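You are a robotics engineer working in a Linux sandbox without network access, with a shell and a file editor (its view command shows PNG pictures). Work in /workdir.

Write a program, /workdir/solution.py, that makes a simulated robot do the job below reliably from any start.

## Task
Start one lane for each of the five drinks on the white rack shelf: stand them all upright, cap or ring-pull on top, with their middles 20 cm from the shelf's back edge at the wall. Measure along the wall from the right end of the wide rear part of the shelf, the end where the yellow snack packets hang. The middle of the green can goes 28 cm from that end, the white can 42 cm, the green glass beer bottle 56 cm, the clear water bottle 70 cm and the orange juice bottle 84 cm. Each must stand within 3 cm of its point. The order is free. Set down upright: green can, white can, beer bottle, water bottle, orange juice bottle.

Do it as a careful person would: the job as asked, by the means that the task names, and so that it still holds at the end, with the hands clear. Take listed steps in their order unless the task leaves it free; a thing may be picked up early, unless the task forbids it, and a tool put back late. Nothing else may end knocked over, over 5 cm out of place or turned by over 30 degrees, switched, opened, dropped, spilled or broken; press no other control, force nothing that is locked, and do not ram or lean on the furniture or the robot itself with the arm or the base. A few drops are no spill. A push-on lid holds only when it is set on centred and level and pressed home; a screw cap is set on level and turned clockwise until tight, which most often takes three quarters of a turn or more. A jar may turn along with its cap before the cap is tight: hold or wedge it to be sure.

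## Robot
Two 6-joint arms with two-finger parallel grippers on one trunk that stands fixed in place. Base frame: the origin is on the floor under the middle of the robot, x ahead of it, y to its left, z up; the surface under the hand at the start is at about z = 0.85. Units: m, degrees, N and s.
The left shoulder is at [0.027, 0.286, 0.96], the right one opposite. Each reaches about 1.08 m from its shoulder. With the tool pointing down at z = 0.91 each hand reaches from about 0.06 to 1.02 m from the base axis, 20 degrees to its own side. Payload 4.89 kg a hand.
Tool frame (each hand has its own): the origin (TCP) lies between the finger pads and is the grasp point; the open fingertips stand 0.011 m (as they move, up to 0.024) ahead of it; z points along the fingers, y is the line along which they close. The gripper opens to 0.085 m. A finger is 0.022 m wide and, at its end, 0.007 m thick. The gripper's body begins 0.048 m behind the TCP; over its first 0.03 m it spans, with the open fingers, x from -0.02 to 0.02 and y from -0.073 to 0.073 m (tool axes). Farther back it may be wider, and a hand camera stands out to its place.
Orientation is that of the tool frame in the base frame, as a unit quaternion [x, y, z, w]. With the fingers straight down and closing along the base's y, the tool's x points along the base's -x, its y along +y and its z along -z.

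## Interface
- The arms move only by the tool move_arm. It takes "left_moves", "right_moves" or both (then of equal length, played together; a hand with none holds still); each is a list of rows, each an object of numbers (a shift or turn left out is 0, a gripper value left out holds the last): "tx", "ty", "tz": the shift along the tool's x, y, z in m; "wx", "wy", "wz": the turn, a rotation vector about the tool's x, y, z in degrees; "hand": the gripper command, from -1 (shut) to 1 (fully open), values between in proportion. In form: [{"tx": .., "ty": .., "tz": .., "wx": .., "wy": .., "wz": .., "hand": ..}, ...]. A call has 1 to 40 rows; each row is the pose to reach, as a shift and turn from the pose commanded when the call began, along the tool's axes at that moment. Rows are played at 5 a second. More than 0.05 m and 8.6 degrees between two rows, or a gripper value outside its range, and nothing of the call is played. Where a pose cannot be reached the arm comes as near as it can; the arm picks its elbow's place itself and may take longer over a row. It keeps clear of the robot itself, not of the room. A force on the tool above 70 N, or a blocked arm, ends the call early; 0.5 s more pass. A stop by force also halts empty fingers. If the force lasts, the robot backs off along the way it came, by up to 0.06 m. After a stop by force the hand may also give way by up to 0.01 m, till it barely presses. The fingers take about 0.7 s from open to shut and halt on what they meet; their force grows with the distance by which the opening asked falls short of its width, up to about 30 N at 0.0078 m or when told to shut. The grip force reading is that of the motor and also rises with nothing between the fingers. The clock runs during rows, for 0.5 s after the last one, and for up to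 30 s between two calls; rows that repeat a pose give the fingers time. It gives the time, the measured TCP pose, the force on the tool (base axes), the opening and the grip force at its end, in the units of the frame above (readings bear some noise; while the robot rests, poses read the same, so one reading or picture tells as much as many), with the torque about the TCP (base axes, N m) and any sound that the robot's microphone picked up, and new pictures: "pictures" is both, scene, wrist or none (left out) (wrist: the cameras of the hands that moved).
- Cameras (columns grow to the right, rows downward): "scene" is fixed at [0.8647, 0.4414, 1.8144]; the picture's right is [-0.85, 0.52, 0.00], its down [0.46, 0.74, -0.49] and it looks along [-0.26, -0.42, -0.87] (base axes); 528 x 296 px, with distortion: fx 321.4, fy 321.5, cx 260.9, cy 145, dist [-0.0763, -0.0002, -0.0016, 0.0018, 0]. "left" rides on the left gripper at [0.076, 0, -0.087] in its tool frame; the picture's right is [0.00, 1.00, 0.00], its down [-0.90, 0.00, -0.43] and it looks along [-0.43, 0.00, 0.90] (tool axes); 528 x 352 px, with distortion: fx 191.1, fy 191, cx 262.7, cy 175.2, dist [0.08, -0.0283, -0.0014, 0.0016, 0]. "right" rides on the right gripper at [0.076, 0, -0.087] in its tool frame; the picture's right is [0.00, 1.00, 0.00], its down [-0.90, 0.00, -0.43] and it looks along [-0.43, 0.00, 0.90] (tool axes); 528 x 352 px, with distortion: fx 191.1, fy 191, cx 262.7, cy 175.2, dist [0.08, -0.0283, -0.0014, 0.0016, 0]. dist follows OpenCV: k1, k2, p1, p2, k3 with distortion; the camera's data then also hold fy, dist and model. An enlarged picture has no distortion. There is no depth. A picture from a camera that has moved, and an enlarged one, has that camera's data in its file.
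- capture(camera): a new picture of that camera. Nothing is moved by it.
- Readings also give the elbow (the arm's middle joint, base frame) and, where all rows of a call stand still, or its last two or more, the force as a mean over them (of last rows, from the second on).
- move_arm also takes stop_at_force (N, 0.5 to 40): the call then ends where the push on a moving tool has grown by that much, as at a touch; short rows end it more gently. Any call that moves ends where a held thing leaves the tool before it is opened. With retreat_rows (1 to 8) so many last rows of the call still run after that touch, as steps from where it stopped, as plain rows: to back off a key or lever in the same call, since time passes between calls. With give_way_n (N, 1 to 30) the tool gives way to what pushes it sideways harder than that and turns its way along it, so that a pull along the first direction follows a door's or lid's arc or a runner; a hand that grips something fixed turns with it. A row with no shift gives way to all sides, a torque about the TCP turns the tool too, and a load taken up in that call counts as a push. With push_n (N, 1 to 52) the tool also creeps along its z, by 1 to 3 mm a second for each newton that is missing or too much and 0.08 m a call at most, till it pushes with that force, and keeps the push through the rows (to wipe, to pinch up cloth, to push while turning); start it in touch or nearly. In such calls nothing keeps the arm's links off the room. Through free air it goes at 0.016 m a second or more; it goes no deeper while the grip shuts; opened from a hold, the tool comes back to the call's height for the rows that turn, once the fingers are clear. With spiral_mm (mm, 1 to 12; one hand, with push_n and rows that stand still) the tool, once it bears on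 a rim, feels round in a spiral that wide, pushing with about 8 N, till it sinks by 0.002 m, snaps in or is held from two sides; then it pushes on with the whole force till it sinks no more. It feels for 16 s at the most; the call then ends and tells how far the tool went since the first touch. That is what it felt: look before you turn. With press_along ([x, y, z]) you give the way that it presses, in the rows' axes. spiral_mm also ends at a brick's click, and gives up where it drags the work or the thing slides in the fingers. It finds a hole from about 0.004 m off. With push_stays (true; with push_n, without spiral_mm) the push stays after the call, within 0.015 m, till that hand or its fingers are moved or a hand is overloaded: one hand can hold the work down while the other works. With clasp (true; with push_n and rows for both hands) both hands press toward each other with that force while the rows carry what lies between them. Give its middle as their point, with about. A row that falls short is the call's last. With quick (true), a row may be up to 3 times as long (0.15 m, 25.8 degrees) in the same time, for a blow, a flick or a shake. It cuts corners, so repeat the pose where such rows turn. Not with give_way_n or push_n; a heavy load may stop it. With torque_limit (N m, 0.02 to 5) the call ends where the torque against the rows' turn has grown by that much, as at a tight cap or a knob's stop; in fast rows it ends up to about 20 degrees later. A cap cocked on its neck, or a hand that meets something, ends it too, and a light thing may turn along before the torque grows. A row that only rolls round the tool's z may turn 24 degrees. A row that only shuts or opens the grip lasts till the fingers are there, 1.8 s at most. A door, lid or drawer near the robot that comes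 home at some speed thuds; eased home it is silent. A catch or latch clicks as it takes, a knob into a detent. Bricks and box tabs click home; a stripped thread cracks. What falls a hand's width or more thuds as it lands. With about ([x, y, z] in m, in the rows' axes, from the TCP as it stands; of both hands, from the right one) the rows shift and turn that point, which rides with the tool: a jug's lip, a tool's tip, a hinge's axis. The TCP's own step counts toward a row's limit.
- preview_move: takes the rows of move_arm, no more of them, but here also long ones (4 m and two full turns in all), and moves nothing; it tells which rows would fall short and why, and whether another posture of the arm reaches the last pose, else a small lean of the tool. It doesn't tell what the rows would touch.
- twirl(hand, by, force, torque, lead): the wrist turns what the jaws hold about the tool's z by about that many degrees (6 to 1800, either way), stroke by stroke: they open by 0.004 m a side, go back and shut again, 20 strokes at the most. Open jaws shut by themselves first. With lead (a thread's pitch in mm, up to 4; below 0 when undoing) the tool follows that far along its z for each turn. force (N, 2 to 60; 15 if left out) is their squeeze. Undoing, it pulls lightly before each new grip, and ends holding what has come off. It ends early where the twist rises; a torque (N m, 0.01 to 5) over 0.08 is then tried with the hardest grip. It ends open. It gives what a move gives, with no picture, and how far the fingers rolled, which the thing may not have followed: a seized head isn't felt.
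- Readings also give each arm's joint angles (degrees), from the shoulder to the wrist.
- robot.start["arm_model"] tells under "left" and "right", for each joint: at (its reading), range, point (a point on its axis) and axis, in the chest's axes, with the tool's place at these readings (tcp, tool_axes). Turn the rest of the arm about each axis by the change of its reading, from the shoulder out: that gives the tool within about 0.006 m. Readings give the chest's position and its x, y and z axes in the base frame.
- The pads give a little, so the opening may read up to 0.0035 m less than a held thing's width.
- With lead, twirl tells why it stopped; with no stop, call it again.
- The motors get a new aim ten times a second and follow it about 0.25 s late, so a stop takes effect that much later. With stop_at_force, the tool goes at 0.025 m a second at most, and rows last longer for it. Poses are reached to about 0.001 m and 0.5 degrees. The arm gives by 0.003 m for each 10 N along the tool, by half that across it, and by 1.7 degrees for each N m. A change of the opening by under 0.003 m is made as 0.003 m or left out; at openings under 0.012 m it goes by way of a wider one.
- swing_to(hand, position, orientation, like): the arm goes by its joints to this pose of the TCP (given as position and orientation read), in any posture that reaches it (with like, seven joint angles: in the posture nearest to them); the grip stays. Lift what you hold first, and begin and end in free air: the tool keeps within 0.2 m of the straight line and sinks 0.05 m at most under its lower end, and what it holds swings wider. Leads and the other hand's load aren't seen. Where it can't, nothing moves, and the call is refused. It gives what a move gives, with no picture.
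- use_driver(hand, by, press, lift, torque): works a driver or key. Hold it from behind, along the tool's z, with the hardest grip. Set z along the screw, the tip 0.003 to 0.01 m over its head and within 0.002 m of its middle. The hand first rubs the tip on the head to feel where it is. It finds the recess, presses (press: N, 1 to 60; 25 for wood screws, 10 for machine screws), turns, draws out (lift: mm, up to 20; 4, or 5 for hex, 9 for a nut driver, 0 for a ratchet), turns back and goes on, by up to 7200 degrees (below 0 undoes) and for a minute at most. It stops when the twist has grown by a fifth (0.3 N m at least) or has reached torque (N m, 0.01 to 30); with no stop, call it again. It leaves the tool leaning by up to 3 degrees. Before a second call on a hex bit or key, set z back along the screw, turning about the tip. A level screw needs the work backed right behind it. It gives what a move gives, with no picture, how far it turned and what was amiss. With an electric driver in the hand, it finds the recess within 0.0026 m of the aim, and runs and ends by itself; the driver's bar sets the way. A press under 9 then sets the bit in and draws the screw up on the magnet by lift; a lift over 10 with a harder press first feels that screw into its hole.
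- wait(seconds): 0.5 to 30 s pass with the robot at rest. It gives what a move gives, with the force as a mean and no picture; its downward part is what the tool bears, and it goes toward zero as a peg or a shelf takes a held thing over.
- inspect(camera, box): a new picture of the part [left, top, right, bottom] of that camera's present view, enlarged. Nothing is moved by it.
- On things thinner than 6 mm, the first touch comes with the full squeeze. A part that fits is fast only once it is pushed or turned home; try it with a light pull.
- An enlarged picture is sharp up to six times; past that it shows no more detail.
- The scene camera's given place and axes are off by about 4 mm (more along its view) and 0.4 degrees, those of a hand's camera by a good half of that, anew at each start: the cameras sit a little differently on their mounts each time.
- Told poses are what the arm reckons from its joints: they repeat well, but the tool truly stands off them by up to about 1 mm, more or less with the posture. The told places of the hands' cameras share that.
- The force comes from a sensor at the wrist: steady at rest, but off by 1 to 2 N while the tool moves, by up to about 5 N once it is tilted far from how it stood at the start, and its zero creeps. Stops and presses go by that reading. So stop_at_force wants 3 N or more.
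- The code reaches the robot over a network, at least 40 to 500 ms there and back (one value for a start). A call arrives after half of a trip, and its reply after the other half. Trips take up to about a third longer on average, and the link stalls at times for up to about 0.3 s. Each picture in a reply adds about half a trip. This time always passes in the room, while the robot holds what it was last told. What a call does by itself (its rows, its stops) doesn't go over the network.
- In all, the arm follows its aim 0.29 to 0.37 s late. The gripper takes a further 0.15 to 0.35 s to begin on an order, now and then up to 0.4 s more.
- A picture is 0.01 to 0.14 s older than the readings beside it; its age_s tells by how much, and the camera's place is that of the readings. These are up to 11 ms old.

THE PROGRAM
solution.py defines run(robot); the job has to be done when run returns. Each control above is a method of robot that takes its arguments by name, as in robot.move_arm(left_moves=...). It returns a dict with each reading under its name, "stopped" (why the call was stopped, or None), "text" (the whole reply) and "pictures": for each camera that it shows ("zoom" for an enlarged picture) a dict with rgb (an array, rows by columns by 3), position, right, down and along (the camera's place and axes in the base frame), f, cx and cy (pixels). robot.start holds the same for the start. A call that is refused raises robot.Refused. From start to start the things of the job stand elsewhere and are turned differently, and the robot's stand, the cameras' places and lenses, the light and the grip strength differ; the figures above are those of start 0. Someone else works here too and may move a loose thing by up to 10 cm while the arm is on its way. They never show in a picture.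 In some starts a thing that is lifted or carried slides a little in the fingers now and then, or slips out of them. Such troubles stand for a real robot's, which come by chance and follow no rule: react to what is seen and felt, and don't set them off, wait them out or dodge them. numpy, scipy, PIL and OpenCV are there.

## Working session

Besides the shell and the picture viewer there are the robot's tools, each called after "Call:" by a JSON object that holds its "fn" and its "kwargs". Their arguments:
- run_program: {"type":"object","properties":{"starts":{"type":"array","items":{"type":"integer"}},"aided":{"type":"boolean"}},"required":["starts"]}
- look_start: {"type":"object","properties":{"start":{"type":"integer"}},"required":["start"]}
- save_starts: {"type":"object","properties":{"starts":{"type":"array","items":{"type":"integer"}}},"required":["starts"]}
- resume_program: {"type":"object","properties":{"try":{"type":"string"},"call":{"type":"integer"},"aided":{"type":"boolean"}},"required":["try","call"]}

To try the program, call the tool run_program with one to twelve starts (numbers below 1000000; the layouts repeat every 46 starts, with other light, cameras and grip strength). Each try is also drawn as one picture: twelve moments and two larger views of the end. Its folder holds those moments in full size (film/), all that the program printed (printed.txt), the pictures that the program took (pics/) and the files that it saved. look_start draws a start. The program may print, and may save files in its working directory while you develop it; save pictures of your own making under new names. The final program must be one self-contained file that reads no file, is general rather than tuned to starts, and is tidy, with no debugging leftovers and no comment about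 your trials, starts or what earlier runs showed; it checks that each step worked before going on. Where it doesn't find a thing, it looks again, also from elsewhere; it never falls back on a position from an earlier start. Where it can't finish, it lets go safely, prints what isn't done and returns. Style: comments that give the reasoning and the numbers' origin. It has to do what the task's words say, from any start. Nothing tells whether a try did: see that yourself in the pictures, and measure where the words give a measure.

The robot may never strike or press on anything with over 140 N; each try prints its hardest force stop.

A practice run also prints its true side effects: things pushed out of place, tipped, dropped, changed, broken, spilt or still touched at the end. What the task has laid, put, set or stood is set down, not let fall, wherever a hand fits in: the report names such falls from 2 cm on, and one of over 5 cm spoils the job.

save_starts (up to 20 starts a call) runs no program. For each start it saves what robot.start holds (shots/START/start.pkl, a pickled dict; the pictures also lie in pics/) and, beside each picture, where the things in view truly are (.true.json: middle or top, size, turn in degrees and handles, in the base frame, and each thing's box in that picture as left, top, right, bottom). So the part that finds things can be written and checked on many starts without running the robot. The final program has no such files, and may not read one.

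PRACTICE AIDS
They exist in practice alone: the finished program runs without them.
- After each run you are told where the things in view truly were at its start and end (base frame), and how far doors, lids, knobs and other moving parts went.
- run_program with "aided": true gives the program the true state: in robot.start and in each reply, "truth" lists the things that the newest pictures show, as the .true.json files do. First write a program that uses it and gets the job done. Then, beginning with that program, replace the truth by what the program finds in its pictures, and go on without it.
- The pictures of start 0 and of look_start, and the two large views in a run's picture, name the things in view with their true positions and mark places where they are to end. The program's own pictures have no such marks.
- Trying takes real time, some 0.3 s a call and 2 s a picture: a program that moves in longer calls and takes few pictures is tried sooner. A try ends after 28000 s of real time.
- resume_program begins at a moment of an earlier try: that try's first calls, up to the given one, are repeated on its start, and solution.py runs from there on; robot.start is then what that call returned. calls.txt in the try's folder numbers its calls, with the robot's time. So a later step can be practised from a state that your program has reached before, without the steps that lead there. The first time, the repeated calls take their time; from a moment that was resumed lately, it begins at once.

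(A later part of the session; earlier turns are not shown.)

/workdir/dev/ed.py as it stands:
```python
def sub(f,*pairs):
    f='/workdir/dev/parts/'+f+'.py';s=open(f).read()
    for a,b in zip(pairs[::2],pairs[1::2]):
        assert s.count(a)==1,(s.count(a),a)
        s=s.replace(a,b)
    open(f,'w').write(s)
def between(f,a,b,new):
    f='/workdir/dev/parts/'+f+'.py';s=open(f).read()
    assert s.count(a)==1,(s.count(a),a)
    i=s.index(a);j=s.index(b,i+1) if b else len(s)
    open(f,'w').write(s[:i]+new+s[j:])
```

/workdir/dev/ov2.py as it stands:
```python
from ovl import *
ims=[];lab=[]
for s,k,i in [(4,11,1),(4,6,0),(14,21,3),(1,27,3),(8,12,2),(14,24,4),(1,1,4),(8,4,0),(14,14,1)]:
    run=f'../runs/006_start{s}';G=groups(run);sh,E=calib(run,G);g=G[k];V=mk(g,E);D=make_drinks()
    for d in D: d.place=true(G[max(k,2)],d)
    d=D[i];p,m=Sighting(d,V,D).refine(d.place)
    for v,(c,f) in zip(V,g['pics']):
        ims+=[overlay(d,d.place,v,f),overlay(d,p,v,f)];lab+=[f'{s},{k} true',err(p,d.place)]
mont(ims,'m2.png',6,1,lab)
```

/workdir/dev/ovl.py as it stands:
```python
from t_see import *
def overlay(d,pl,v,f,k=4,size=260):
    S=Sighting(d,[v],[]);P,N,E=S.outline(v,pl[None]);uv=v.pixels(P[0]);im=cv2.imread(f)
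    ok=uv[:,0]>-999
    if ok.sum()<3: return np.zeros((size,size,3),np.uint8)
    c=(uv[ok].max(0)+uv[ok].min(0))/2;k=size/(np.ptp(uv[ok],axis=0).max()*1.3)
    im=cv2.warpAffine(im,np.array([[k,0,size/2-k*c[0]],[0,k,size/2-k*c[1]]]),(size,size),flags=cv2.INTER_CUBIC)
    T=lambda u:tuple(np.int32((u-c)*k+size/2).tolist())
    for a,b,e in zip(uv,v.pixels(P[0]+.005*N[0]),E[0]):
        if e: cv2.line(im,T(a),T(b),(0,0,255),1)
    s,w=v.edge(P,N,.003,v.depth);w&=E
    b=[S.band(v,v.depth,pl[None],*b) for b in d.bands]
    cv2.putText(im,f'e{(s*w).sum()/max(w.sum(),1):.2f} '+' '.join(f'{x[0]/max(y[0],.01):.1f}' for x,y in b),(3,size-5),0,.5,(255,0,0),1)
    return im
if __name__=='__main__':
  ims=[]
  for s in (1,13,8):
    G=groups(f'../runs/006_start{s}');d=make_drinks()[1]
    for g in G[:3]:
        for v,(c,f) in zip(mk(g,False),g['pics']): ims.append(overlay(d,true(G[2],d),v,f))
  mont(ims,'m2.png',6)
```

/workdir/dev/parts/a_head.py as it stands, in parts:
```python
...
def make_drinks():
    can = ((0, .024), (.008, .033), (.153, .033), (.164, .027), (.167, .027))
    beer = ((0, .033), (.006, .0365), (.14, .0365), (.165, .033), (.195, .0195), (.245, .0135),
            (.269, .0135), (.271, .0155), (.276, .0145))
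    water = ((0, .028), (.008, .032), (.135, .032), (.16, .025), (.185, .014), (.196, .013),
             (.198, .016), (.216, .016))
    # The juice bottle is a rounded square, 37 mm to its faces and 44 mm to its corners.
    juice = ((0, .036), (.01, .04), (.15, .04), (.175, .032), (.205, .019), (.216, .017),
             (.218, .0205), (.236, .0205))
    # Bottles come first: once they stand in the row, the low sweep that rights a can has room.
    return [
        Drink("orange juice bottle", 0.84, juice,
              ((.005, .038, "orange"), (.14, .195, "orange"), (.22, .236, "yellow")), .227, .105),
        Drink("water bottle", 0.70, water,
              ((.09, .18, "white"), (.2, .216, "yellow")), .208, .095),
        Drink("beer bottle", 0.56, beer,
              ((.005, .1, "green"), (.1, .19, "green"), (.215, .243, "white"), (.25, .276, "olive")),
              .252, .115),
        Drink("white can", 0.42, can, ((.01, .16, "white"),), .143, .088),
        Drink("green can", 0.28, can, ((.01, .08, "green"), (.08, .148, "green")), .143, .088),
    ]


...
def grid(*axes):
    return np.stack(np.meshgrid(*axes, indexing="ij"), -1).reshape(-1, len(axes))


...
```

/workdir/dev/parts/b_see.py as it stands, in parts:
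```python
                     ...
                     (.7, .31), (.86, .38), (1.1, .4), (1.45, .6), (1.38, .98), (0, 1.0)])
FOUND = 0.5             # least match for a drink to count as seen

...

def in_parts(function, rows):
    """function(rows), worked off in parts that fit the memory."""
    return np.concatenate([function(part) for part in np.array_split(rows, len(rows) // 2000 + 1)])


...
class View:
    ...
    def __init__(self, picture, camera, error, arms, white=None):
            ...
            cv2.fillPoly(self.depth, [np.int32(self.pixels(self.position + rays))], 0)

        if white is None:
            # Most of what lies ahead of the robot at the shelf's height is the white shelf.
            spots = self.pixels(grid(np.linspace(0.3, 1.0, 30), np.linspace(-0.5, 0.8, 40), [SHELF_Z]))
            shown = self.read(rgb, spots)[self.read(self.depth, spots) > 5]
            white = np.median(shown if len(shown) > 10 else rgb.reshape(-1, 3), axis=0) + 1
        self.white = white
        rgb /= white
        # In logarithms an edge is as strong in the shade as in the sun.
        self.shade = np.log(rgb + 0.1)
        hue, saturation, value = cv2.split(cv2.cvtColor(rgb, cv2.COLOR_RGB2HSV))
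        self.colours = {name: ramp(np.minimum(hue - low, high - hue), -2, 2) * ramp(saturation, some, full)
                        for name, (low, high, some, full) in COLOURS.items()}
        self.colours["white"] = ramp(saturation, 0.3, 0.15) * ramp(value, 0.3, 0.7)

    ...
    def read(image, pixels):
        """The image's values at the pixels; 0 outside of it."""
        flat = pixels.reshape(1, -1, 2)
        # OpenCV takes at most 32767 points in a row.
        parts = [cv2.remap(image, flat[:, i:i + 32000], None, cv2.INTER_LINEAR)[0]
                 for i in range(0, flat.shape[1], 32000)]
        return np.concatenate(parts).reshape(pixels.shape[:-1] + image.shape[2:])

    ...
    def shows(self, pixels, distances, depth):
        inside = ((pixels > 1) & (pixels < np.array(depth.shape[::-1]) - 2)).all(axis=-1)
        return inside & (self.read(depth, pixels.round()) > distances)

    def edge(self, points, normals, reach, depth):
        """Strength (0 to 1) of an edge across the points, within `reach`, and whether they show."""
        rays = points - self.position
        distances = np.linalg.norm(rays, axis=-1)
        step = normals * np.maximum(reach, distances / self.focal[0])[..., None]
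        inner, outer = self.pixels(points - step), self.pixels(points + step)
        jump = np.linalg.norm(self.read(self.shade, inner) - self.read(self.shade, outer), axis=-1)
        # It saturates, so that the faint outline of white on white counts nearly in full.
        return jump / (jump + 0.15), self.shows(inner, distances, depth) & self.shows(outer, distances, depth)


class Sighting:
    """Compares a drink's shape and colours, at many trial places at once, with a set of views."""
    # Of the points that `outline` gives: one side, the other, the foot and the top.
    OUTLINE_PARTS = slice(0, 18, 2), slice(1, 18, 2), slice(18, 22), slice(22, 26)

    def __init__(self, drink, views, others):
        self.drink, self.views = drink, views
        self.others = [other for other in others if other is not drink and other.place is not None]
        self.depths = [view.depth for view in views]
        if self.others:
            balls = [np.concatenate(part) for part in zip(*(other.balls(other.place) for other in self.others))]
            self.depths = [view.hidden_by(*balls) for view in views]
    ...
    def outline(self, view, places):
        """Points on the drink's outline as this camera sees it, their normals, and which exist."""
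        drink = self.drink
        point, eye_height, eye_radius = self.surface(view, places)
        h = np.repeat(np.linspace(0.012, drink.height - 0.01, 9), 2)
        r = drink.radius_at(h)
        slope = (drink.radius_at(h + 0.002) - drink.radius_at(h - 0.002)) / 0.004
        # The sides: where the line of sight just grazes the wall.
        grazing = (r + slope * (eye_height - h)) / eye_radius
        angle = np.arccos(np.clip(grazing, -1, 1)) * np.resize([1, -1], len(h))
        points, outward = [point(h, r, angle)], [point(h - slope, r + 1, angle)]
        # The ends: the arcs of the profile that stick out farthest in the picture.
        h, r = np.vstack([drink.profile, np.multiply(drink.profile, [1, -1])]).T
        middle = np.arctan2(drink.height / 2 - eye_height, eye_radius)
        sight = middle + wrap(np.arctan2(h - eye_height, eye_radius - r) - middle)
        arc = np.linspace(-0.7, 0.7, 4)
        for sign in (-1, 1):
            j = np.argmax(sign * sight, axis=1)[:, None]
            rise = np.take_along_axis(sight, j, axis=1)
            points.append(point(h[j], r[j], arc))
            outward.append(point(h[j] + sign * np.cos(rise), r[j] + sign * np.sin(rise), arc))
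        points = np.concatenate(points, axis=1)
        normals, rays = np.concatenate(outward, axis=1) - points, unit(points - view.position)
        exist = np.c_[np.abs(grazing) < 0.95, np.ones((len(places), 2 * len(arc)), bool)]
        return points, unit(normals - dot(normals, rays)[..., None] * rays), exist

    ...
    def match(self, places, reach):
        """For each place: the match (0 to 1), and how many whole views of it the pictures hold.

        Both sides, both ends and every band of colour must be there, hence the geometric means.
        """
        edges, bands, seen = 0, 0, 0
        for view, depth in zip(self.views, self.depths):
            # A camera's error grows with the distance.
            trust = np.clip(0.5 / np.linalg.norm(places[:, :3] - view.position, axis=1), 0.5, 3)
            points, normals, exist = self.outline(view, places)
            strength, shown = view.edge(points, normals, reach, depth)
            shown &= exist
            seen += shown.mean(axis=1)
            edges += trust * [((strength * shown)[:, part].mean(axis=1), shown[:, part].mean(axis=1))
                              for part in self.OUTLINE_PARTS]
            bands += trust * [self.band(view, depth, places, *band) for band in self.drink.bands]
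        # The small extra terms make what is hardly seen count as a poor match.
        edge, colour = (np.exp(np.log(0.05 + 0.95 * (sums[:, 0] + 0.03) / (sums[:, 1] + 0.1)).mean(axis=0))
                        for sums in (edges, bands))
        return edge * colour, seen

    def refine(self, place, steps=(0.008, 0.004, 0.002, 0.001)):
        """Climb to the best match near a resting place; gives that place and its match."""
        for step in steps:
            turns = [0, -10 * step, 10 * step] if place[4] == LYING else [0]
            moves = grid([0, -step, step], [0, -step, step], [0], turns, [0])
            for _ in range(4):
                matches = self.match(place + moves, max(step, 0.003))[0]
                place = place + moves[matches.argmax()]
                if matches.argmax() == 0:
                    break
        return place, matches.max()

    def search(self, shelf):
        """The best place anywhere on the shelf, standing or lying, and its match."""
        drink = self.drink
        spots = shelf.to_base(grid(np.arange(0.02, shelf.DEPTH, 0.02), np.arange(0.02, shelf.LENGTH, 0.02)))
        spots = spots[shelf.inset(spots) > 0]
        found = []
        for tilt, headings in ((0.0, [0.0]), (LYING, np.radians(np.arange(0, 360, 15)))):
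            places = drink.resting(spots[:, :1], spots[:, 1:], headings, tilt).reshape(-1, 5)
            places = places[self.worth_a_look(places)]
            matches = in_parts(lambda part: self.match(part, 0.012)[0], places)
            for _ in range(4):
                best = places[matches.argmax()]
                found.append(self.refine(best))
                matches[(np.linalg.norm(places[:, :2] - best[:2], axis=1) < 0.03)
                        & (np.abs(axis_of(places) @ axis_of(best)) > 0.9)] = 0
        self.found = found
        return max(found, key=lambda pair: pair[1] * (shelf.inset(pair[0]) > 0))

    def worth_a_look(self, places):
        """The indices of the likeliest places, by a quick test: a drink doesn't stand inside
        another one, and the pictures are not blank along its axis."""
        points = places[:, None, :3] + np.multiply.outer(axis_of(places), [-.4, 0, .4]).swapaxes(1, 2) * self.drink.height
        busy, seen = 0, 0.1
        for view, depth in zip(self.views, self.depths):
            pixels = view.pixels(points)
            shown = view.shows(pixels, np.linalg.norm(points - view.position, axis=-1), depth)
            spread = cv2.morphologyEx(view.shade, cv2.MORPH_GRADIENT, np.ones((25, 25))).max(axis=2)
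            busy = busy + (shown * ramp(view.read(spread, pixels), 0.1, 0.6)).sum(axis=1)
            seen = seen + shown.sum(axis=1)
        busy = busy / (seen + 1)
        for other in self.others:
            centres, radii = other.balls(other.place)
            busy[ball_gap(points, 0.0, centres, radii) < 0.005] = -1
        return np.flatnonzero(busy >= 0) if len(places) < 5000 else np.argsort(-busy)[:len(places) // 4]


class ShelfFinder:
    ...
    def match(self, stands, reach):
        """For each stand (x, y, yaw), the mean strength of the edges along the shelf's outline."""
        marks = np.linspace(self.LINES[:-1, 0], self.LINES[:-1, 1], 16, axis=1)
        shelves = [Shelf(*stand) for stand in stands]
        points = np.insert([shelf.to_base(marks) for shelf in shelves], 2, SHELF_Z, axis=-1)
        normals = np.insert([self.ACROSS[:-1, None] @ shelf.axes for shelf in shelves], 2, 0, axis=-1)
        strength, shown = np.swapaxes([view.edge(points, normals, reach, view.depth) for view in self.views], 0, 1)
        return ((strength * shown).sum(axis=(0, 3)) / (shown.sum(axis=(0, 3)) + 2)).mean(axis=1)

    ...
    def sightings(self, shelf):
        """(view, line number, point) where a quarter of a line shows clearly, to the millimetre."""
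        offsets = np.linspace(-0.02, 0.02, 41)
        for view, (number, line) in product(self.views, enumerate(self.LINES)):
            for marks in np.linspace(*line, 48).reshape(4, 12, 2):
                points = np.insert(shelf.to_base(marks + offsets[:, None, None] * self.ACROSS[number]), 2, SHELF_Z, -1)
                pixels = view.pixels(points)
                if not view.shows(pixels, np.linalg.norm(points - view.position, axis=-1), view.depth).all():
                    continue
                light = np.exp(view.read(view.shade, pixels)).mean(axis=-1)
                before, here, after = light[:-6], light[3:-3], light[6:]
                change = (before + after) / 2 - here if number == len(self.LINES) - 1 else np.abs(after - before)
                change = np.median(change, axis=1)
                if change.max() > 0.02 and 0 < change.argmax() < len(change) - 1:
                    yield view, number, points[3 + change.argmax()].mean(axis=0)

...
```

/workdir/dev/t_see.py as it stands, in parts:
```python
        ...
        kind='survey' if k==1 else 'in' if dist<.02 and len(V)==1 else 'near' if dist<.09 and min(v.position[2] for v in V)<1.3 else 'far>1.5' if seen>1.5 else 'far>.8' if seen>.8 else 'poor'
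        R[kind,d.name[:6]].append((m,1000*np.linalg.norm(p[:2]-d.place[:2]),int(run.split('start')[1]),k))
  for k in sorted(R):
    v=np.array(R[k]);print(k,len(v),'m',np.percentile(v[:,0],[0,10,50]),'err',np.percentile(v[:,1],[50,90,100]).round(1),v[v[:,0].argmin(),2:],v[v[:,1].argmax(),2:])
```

View /workdir/dev/m2.png

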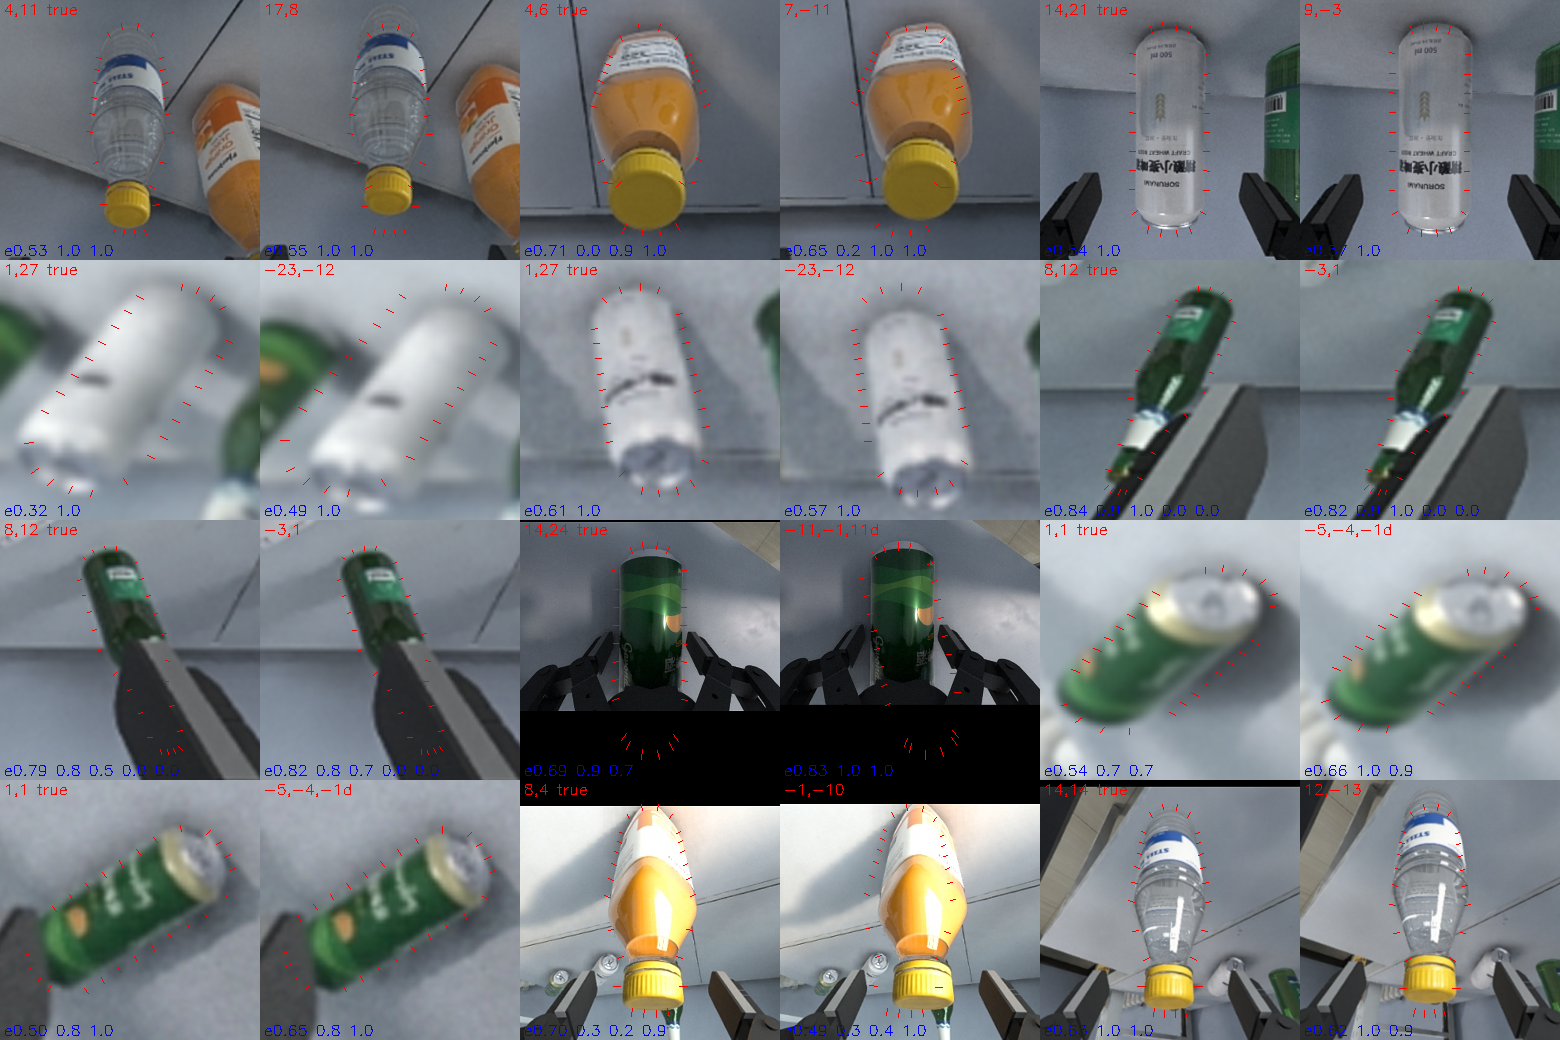

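```bash
cd /workdir/dev; python3 - <<'E'
from ed import *
sub('a_head','can = ((0, .024), (.008, .033),','# A can\'s bare foot, its lowest 8 mm, mirrors the shelf and hardly shows.\n    can = ((.008, .033),')
sub('b_see','''        rgb /= white
        # In logarithms an edge is as strong in the shade as in the sun.
        self.shade = np.log(rgb + 0.1)
        hue, saturation, value = cv2.split(cv2.cvtColor(rgb, cv2.COLOR_RGB2HSV))
''','''        self.rgb = rgb / white
        hue, saturation, value = cv2.split(cv2.cvtColor(self.rgb, cv2.COLOR_RGB2HSV))
''','''"""Strength (0 to 1) of an edge across the points''','''"""The jump in colour across the points''','''self.read(self.shade, inner) - self.read(self.shade, outer), axis=-1)
        # It saturates, so that the faint outline of white on white counts nearly in full.
        return jump / (jump + 0.15), self''','''self.read(self.rgb, inner) - self.read(self.rgb, outer), axis=-1)
        return jump, self''','''def in_parts(''','''def soften(jump, half=0.15):
    """An edge's strength from 0 to 1, so that the faint outline of white on white still counts."""
    return jump / (jump + half)


def in_parts(''','''            strength, shown = view.edge(points, normals, reach, depth)
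''','''            jump, shown = view.edge(points, normals, reach, depth)
''','((strength * shown)[:, part]','((soften(jump) * shown)[:, part]','view.shade, cv2','view.rgb, cv2','np.exp(view.read(view.shade, pixels))','view.read(view.rgb, pixels)',
'strength, shown = np.swapaxes','jump, shown = np.swapaxes','return ((strength * shown).sum(axis=(0, 3))','return ((soften(jump) * shown).sum(axis=(0, 3))',
'''            # A camera's error grows with the distance.
            trust = np.clip(0.5 / np.linalg.norm(places[:, :3] - view.position, axis=1), 0.5, 3)
''','''            trust = view.trust(places)
''','''    def edge(self''','''    def trust(self, places):
        """This view's weight among others: a camera's error grows with the distance."""
        return np.clip(0.5 / np.linalg.norm(places[..., :3] - self.position, axis=-1), 0.5, 3)

    def edge(self''',
'h = np.repeat(np.linspace(0.012, drink.height - 0.01, 9), 2)','h = np.repeat(np.r_[np.linspace(0.012, drink.height - 0.03, 10), drink.height - np.array([0.016, 0.003])], 2)',
'slice(0, 18, 2), slice(1, 18, 2), slice(18, 22), slice(22, 26)','slice(0, 24, 2), slice(1, 24, 2), slice(24, 30), slice(30, 36)','arc = np.linspace(-0.7, 0.7, 4)','arc = np.linspace(-1, 1, 6)',
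'found.append(self.refine(best))','found.append(self.refine(self.climb(best, lambda p, s: self.match(p, s)[0], (0.008, 0.004))))')
between('b_see','    def refine','    def search','''    def fit(self, places, reach):
        """How exactly the outline lies on the pictures' edges. Unlike the match, this is led by
        the strongest edges and isn't pulled aside by a part that happens not to show."""
        total = 0
        for view, depth in zip(self.views, self.depths):
            points, normals, exist = self.outline(view, places)
            jump, shown = view.edge(points, normals, reach, depth)
            total += view.trust(places[0]) ** 2 * soften(jump, HALF) @ (shown & exist).all(axis=0)
        return total

    @staticmethod
    def climb(place, score, steps):
        for step in steps:
            turns = [0, -10 * step, 10 * step] if place[4] == LYING else [0]
            moves = grid([0, -step, step], [0, -step, step], [0], turns, [0])
            for _ in range(4):
                best = score(place + moves, step).argmax()
                place = place + moves[best]
                if best == 0:
                    break
        return place

    def refine(self, place):
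        """The exact resting place near a rough one, and its match."""
        place = self.climb(place, self.fit, (0.004, 0.002, 0.001))
        return place, self.match(place[None], 0.003)[0][0]

''')
sub('b_see','FOUND = 0.5','HALF = 0.5\nFOUND = 0.5')
E
sed -i 's/for k in sorted(R):/for k in sorted(k for k in R if k[0]!="poor"):/' t_see.py; python3 t_see.py
```

```text
('far>.8', 'beer b') 47 m [0.28 0.31 0.4 ] err [ 3.2  5.9 10.4] [ 1. 18.] [6. 3.]
('far>.8', 'green ') 25 m [0.44 0.51 0.55] err [ 5.   9.1 10.3] [12.  4.] [6. 3.]
('far>.8', 'orange') 30 m [0.48 0.5  0.57] err [ 4.3  8.4 10.2] [12. 18.] [ 6. 18.]
('far>.8', 'water ') 32 m [0.25 0.29 0.49] err [ 4.6  7.  19.2] [ 1. 12.] [ 1. 12.]
('far>.8', 'white ') 22 m [0.38 0.48 0.58] err [ 3.9  7.9 17. ] [ 1. 23.] [8. 8.]
('far>1.5', 'beer b') 22 m [0.57 0.61 0.67] err [3.6 5.8 6.4] [6. 8.] [1. 7.]
('far>1.5', 'green ') 57 m [0.5  0.54 0.57] err [ 5.1  7.  10.3] [1. 8.] [6. 2.]
('far>1.5', 'orange') 60 m [0.52 0.55 0.6 ] err [5.1 7.7 8.1] [12.  2.] [ 1. 17.]
('far>1.5', 'water ') 33 m [0.41 0.43 0.5 ] err [5.1 6.7 7.2] [12. 17.] [ 1. 17.]
('far>1.5', 'white ') 63 m [0.48 0.57 0.6 ] err [4.1 6.3 8.2] [ 1. 22.] [6. 8.]
('in', 'beer b') 9 m [0.46 0.49 0.55] err [2.2 4.7 5.4] [ 6. 14.] [ 6. 14.]
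('in', 'green ') 8 m [0.38 0.39 0.49] err [2.6 6.4 8.1] [12. 24.] [12. 24.]
('in', 'orange') 10 m [0.28 0.29 0.38] err [4.5 5.5 6.1] [4. 4.] [6. 6.]
('in', 'water ') 7 m [0.52 0.53 0.61] err [ 2.2  6.5 13. ] [12.  9.] [12.  9.]
('in', 'white ') 8 m [0.47 0.49 0.51] err [2.2 5.5 5.7] [ 2. 24.] [12. 19.]
('near', 'beer b') 18 m [0.44 0.52 0.59] err [2.2 3.6 3.6] [ 2. 16.] [13.  3.]
('near', 'green ') 14 m [0.53 0.53 0.63] err [4.1 5.9 7. ] [ 1. 23.] [13. 26.]
('near', 'orange') 14 m [0.36 0.45 0.56] err [2.7 4.9 5.4] [1. 6.] [6. 3.]
('near', 'water ') 18 m [0.43 0.53 0.59] err [ 3.  11.  21.4] [12.  4.] [2. 9.]
('near', 'white ') 15 m [0.56 0.58 0.63] err [2.  5.  5.7] [ 1. 21.] [ 6. 21.]
('survey', 'beer b') 8 m [0.52 0.56 0.63] err [2.9 5.  6.3] [1. 1.] [6. 1.]
('survey', 'green ') 8 m [0.57 0.58 0.59] err [3.8 6.9 8.1] [14.  1.] [6. 1.]
('survey', 'orange') 8 m [0.51 0.53 0.59] err [3.  4.4 5.1] [8. 1.] [6. 1.]
('survey', 'water ') 8 m [0.5  0.53 0.58] err [2.5 4.9 5.8] [1. 1.] [1. 1.]
('survey', 'white ') 8 m [0.64 0.64 0.64] err [3.4 5.4 5.4] [13.  1.] [6. 1.]
```

```bash
cd /workdir/dev; sed -i "s/int(run.split('start')\[1\]),k))/int(run.split('start')[1]),k,*(1000*(p[:2]-d.place[:2]))))/; s/v\[v\[:,0\].argmin(),2:\],v\[v\[:,1\].argmax(),2:\])/v[v[:,1].argmax(),2:4],v[:,4:].mean(0).round(1),v[:,4:].std(0).round(1))/; s/if k\[0\]!=\"poor\"/if k[0] not in('poor','far>.8')/" t_see.py; python3 t_see.py | cut -c1-24,45-; sed -i 's/for s,k,i in .*/for s,k,i in [(2,9,1),(12,9,1),(6,2,4),(1,17,0),(6,3,0),(13,26,4)]:/' ov2.py; python3 ov2.py
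```

```text
('far>1.5', 'beer b') 22err [3.6 5.8 6.4] [1. 7.] [-2.5 -1.9] [1.8 1.9]
('far>1.5', 'green ') 57err [ 5.1  7.  10.3] [6. 2.] [-4.6  0.2] [2.2 2.4]
('far>1.5', 'orange') 60err [5.1 7.7 8.1] [ 1. 17.] [-3.7 -1.5] [2.6 2.2]
('far>1.5', 'water ') 33err [5.1 6.7 7.2] [ 1. 17.] [-3.3 -2.2] [1.9 2.2]
('far>1.5', 'white ') 63err [4.1 6.3 8.2] [6. 8.] [-2.5 -1.4] [2.6 2.4]
('in', 'beer b') 9 m [0..2 4.7 5.4] [ 6. 14.] [ 1.9 -0.7] [2.  1.7]
('in', 'green ') 8 m [0..6 6.4 8.1] [12. 24.] [-2.4  1.3] [2.7 1.4]
('in', 'orange') 10 m [04.5 5.5 6.1] [6. 6.] [-0.8 -1.1] [3.8 1.7]
('in', 'water ') 7 m [0.2.2  6.5 13. ] [12.  9.] [1.7 0.4] [4.4 2.2]
('in', 'white ') 8 m [0..2 5.5 5.7] [12. 19.] [-1.   1.9] [1.7 1.8]
('near', 'beer b') 18 m  [2.2 3.6 3.6] [13.  3.] [-1.3 -1.1] [1.4 1.2]
('near', 'green ') 14 m  [4.1 5.9 7. ] [13. 26.] [1.2 0.7] [3.6 2.1]
('near', 'orange') 14 m  [2.7 4.9 5.4] [6. 3.] [-1.9 -0.7] [2.2 1.7]
('near', 'water ') 18 m  [ 3.  11.  21.4] [2. 9.] [-1.5 -2.3] [6.2 3.6]
('near', 'white ') 15 m  [2.  5.  5.7] [ 6. 21.] [ 1.6 -0.3] [1.7 1.7]
('survey', 'beer b') 8 mr [2.9 5.  6.3] [6. 1.] [-2.3 -1.3] [1.9 1.6]
('survey', 'green ') 8 mr [3.8 6.9 8.1] [6. 1.] [-3.6  1. ] [2.2 2.4]
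('survey', 'orange') 8 mr [3.  4.4 5.1] [6. 1.] [-2.  -1.3] [1.6 1.4]
('survey', 'water ') 8 mr [2.5 4.9 5.8] [1. 1.] [-1.5 -1.1] [1.7 2.1]
('survey', 'white ') 8 mr [3.4 5.4 5.4] [6. 1.] [-2.8 -0.4] [1.9 1.7]
```

View /workdir/dev/m2.png

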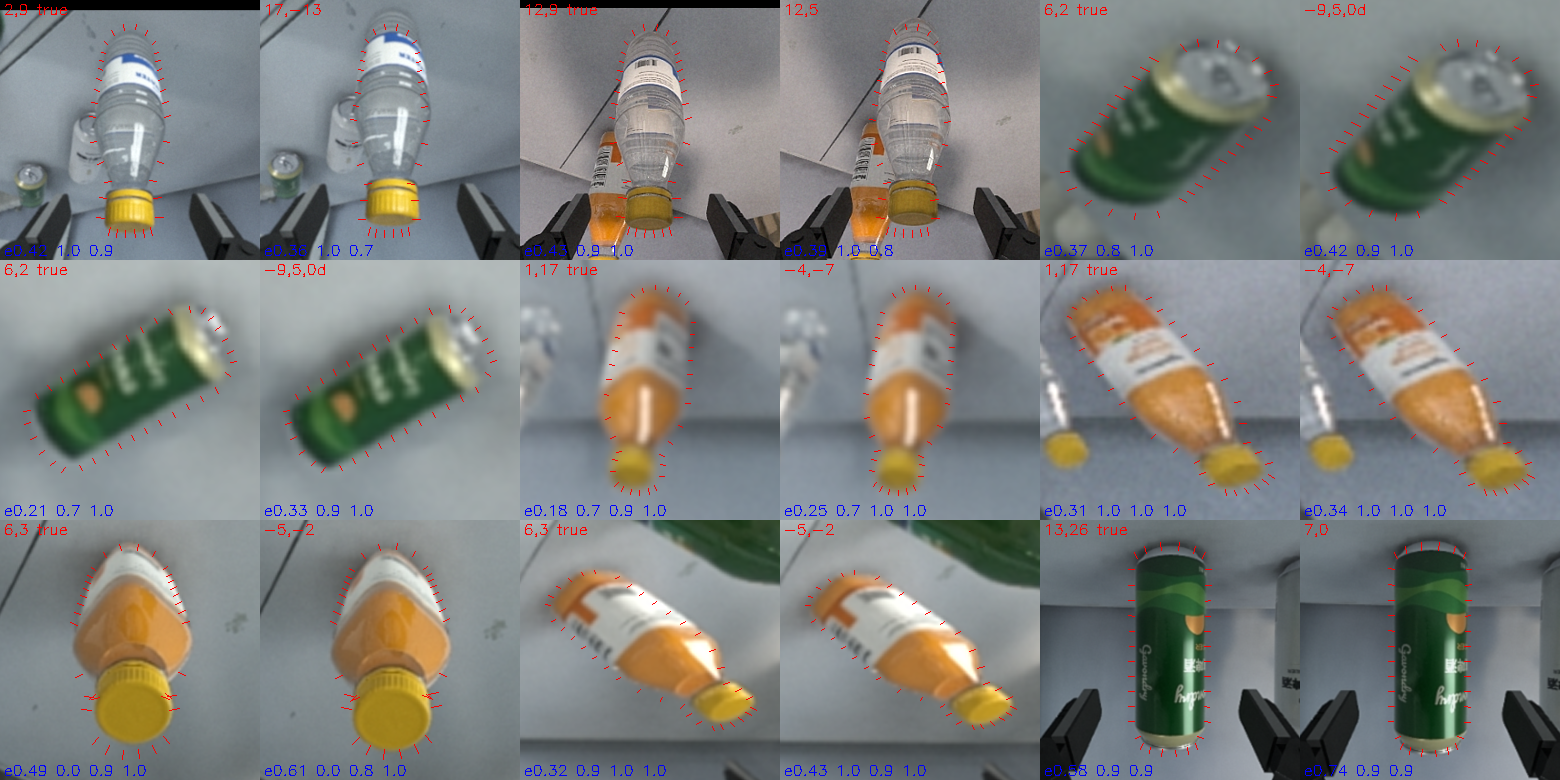

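```bash
cd /workdir/dev && wc -l parts/*.py && cat parts/a_head.py
```

```text
  176 parts/a_head.py
  348 parts/b_see.py
  259 parts/c_arm.py
  105 parts/x_job.py
  888 total
"""Stand five drinks upright in a row on the rack shelf, each at the head of its lane.

The hand cameras find the shelf's outline and the drinks by laying known shapes over their
pictures. Each drink is then moved by a plan that is checked against the arms' reach and
everything around: standing ones are taken at the top, lying ones round the middle and
turned upright. Every step is checked, and the loop works from what is seen, so a drink
that was shifted or lost is simply found and taken again.

Units are metres and radians, in the robot's base frame. A pose is a 4 x 4 matrix. The place
of a drink is [x, y, z, heading, tilt]: its middle, and its axis (foot to cap) leaning by
tilt from the vertical toward the compass direction heading.
"""
from collections import namedtuple
from dataclasses import dataclass
from itertools import product

import cv2
import numpy as np
from scipy.optimize import least_squares
from scipy.sparse.csgraph import dijkstra
from scipy.spatial.distance import cdist
from scipy.spatial.transform import Rotation, Slerp

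# ---------------------------------------------------------------- the job and its things

SHELF_Z = 0.85          # from the robot's description
LANE_DEPTH = 0.20       # from the task: the row's distance from the back edge
NEAR_ENOUGH = 0.018     # the task's 3 cm, less what the cameras and the shelf fit may be off
CARRY_HEIGHT = 0.02     # clears the 14 mm bottle opener, and a drop from here does no harm
LYING = np.pi / 2
UP = np.array([0.0, 0.0, 1.0])


@dataclass(eq=False)
class Drink:
    """Heights run from the foot. Shapes and colours are read off enlarged side views."""
    name: str
    lane: float             # from the task: distance from the shelf's right end
    profile: tuple          # (height, radius) along the outline
    bands: tuple            # (from height, to height, colour)
    top_grip: float         # where it is held standing: the pads stay above the shoulder
    body_grip: float        # where it is held lying: just above its centre of mass
    place: np.ndarray = None

    @property
    def height(self):
        return self.profile[-1][0]

    @property
    def radius(self):
        return max(r for _, r in self.profile)

    @property
    def standing(self):
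        return self.place[4] < LYING / 2

    def radius_at(self, heights):
        return np.interp(heights, *np.transpose(self.profile))

    def resting(self, x, y, heading, tilt, lift=0.0):
        """Places at which the lowest point is `lift` above the shelf."""
        z = SHELF_Z + lift + self.height / 2 * np.abs(np.cos(tilt)) + self.radius * np.abs(np.sin(tilt))
        return np.stack(np.broadcast_arrays(x, y, z, heading, tilt), axis=-1)

    def balls(self, places):
        """Centres and radii of a chain of balls that fills the drink at these places."""
        heights = np.linspace(0.02, self.height - 0.01, 12)
        offsets = (heights - self.height / 2)[:, None] * axis_of(places)[..., None, :]
        return places[..., None, :3] + offsets, self.radius_at(heights) + 0.003


def make_drinks():
    # A can's bare foot, its lowest 8 mm, mirrors the shelf and hardly shows.
    can = ((.008, .033), (.153, .033), (.164, .027), (.167, .027))
    beer = ((0, .033), (.006, .0365), (.14, .0365), (.165, .033), (.195, .0195), (.245, .0135),
            (.269, .0135), (.271, .0155), (.276, .0145))
    water = ((0, .028), (.008, .032), (.135, .032), (.16, .025), (.185, .014), (.196, .013),
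             (.198, .016), (.216, .016))
    # The juice bottle is a rounded square, 37 mm to its faces and 44 mm to its corners.
    juice = ((0, .036), (.01, .04), (.15, .04), (.175, .032), (.205, .019), (.216, .017),
             (.218, .0205), (.236, .0205))
    # Bottles come first: once they stand in the row, the low sweep that rights a can has room.
    return [
        Drink("orange juice bottle", 0.84, juice,
              ((.005, .038, "orange"), (.14, .195, "orange"), (.22, .236, "yellow")), .227, .105),
        Drink("water bottle", 0.70, water,
              ((.09, .18, "white"), (.2, .216, "yellow")), .208, .095),
        Drink("beer bottle", 0.56, beer,
              ((.005, .1, "green"), (.1, .19, "green"), (.215, .243, "white"), (.25, .276, "olive")),
              .252, .115),
        Drink("white can", 0.42, can, ((.01, .16, "white"),), .143, .088),
        Drink("green can", 0.28, can, ((.01, .08, "green"), (.08, .148, "green")), .143, .088),
    ]


class Trouble(Exception):
    """A step didn't work out; the job looks again and goes on from what it sees."""


# ---------------------------------------------------------------- geometry

def unit(vectors):
    return vectors / np.maximum(np.linalg.norm(vectors, axis=-1, keepdims=True), 1e-9)


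def dot(a, b):
    return np.einsum("...i,...i->...", a, b)


def wrap(angle):
    return (angle + np.pi) % (2 * np.pi) - np.pi


def make_pose(position, rotation):
    pose = np.zeros(np.shape(position)[:-1] + (4, 4))
    pose[..., :3, :3], pose[..., :3, 3], pose[..., 3, 3] = rotation, position, 1.0
    return pose


def pose_of(places):
    """The frame of a drink: origin at its middle, z toward its cap, y level."""
    return make_pose(places[..., :3], Rotation.from_euler("ZY", places[..., 3:]).as_matrix())


def axis_of(places):
    heading, tilt = places[..., 3], places[..., 4]
    return np.stack([np.sin(tilt) * np.cos(heading), np.sin(tilt) * np.sin(heading), np.cos(tilt)], -1)


def backed_off(pose, distances):
    """The tool's pose drawn back along its fingers."""
    return pose @ make_pose(np.multiply.outer(distances, -UP), np.eye(3))


def grid(*axes):
    return np.stack(np.meshgrid(*axes, indexing="ij"), -1).reshape(-1, len(axes))


class Shelf:
    """The shelf's own measure: `out` from the back edge, `along` the wall from the right end.

    The rack's sizes were measured in calibrated pictures. Where it stands is found anew.
    """
    LENGTH, REAR_DEPTH, JOINT = 1.467, 0.52, 0.735
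    DEPTH, FRONT_FROM, FRONT_TO = 0.78, 0.155, 1.395

    def __init__(self, x, y, yaw):
        self.corner = np.array([x, y])
        self.axes = np.array([[-np.cos(yaw), -np.sin(yaw)], [-np.sin(yaw), np.cos(yaw)]])

    def to_base(self, out_along):
        return self.corner + np.asarray(out_along) @ self.axes

    def measure(self, points):
        return np.moveaxis((points[..., :2] - self.corner) @ self.axes.T, -1, 0)

    def goal(self, drink):
        """The board ends 35 mm short of the outer face of its end posts, and 10 mm short of the
        wall. Aiming between the two puts a drink within 3 cm whichever one measures from."""
        return self.to_base([LANE_DEPTH - 0.005, drink.lane - 0.02])

    def inset(self, points):
        """How far the points are inside the shelf's outline."""
        out, along = self.measure(points)
        rear = np.minimum.reduce([out, self.REAR_DEPTH - out, along, self.LENGTH - along])
        front = np.minimum.reduce([out, self.DEPTH - out, along - self.FRONT_FROM, self.FRONT_TO - along])
        return np.maximum(rear, front)

    def rack_distance(self, points):
        """Distance from the wall with its 5 cm beam, and from the posts and rails at both ends."""
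        out, along = self.measure(points)
        to_end = np.minimum(along, self.LENGTH - along) - 0.005
        ends = np.hypot(np.maximum(to_end, 0), np.maximum(out - self.REAR_DEPTH - 0.04, 0))
        return np.minimum(out - 0.05, ends)
```

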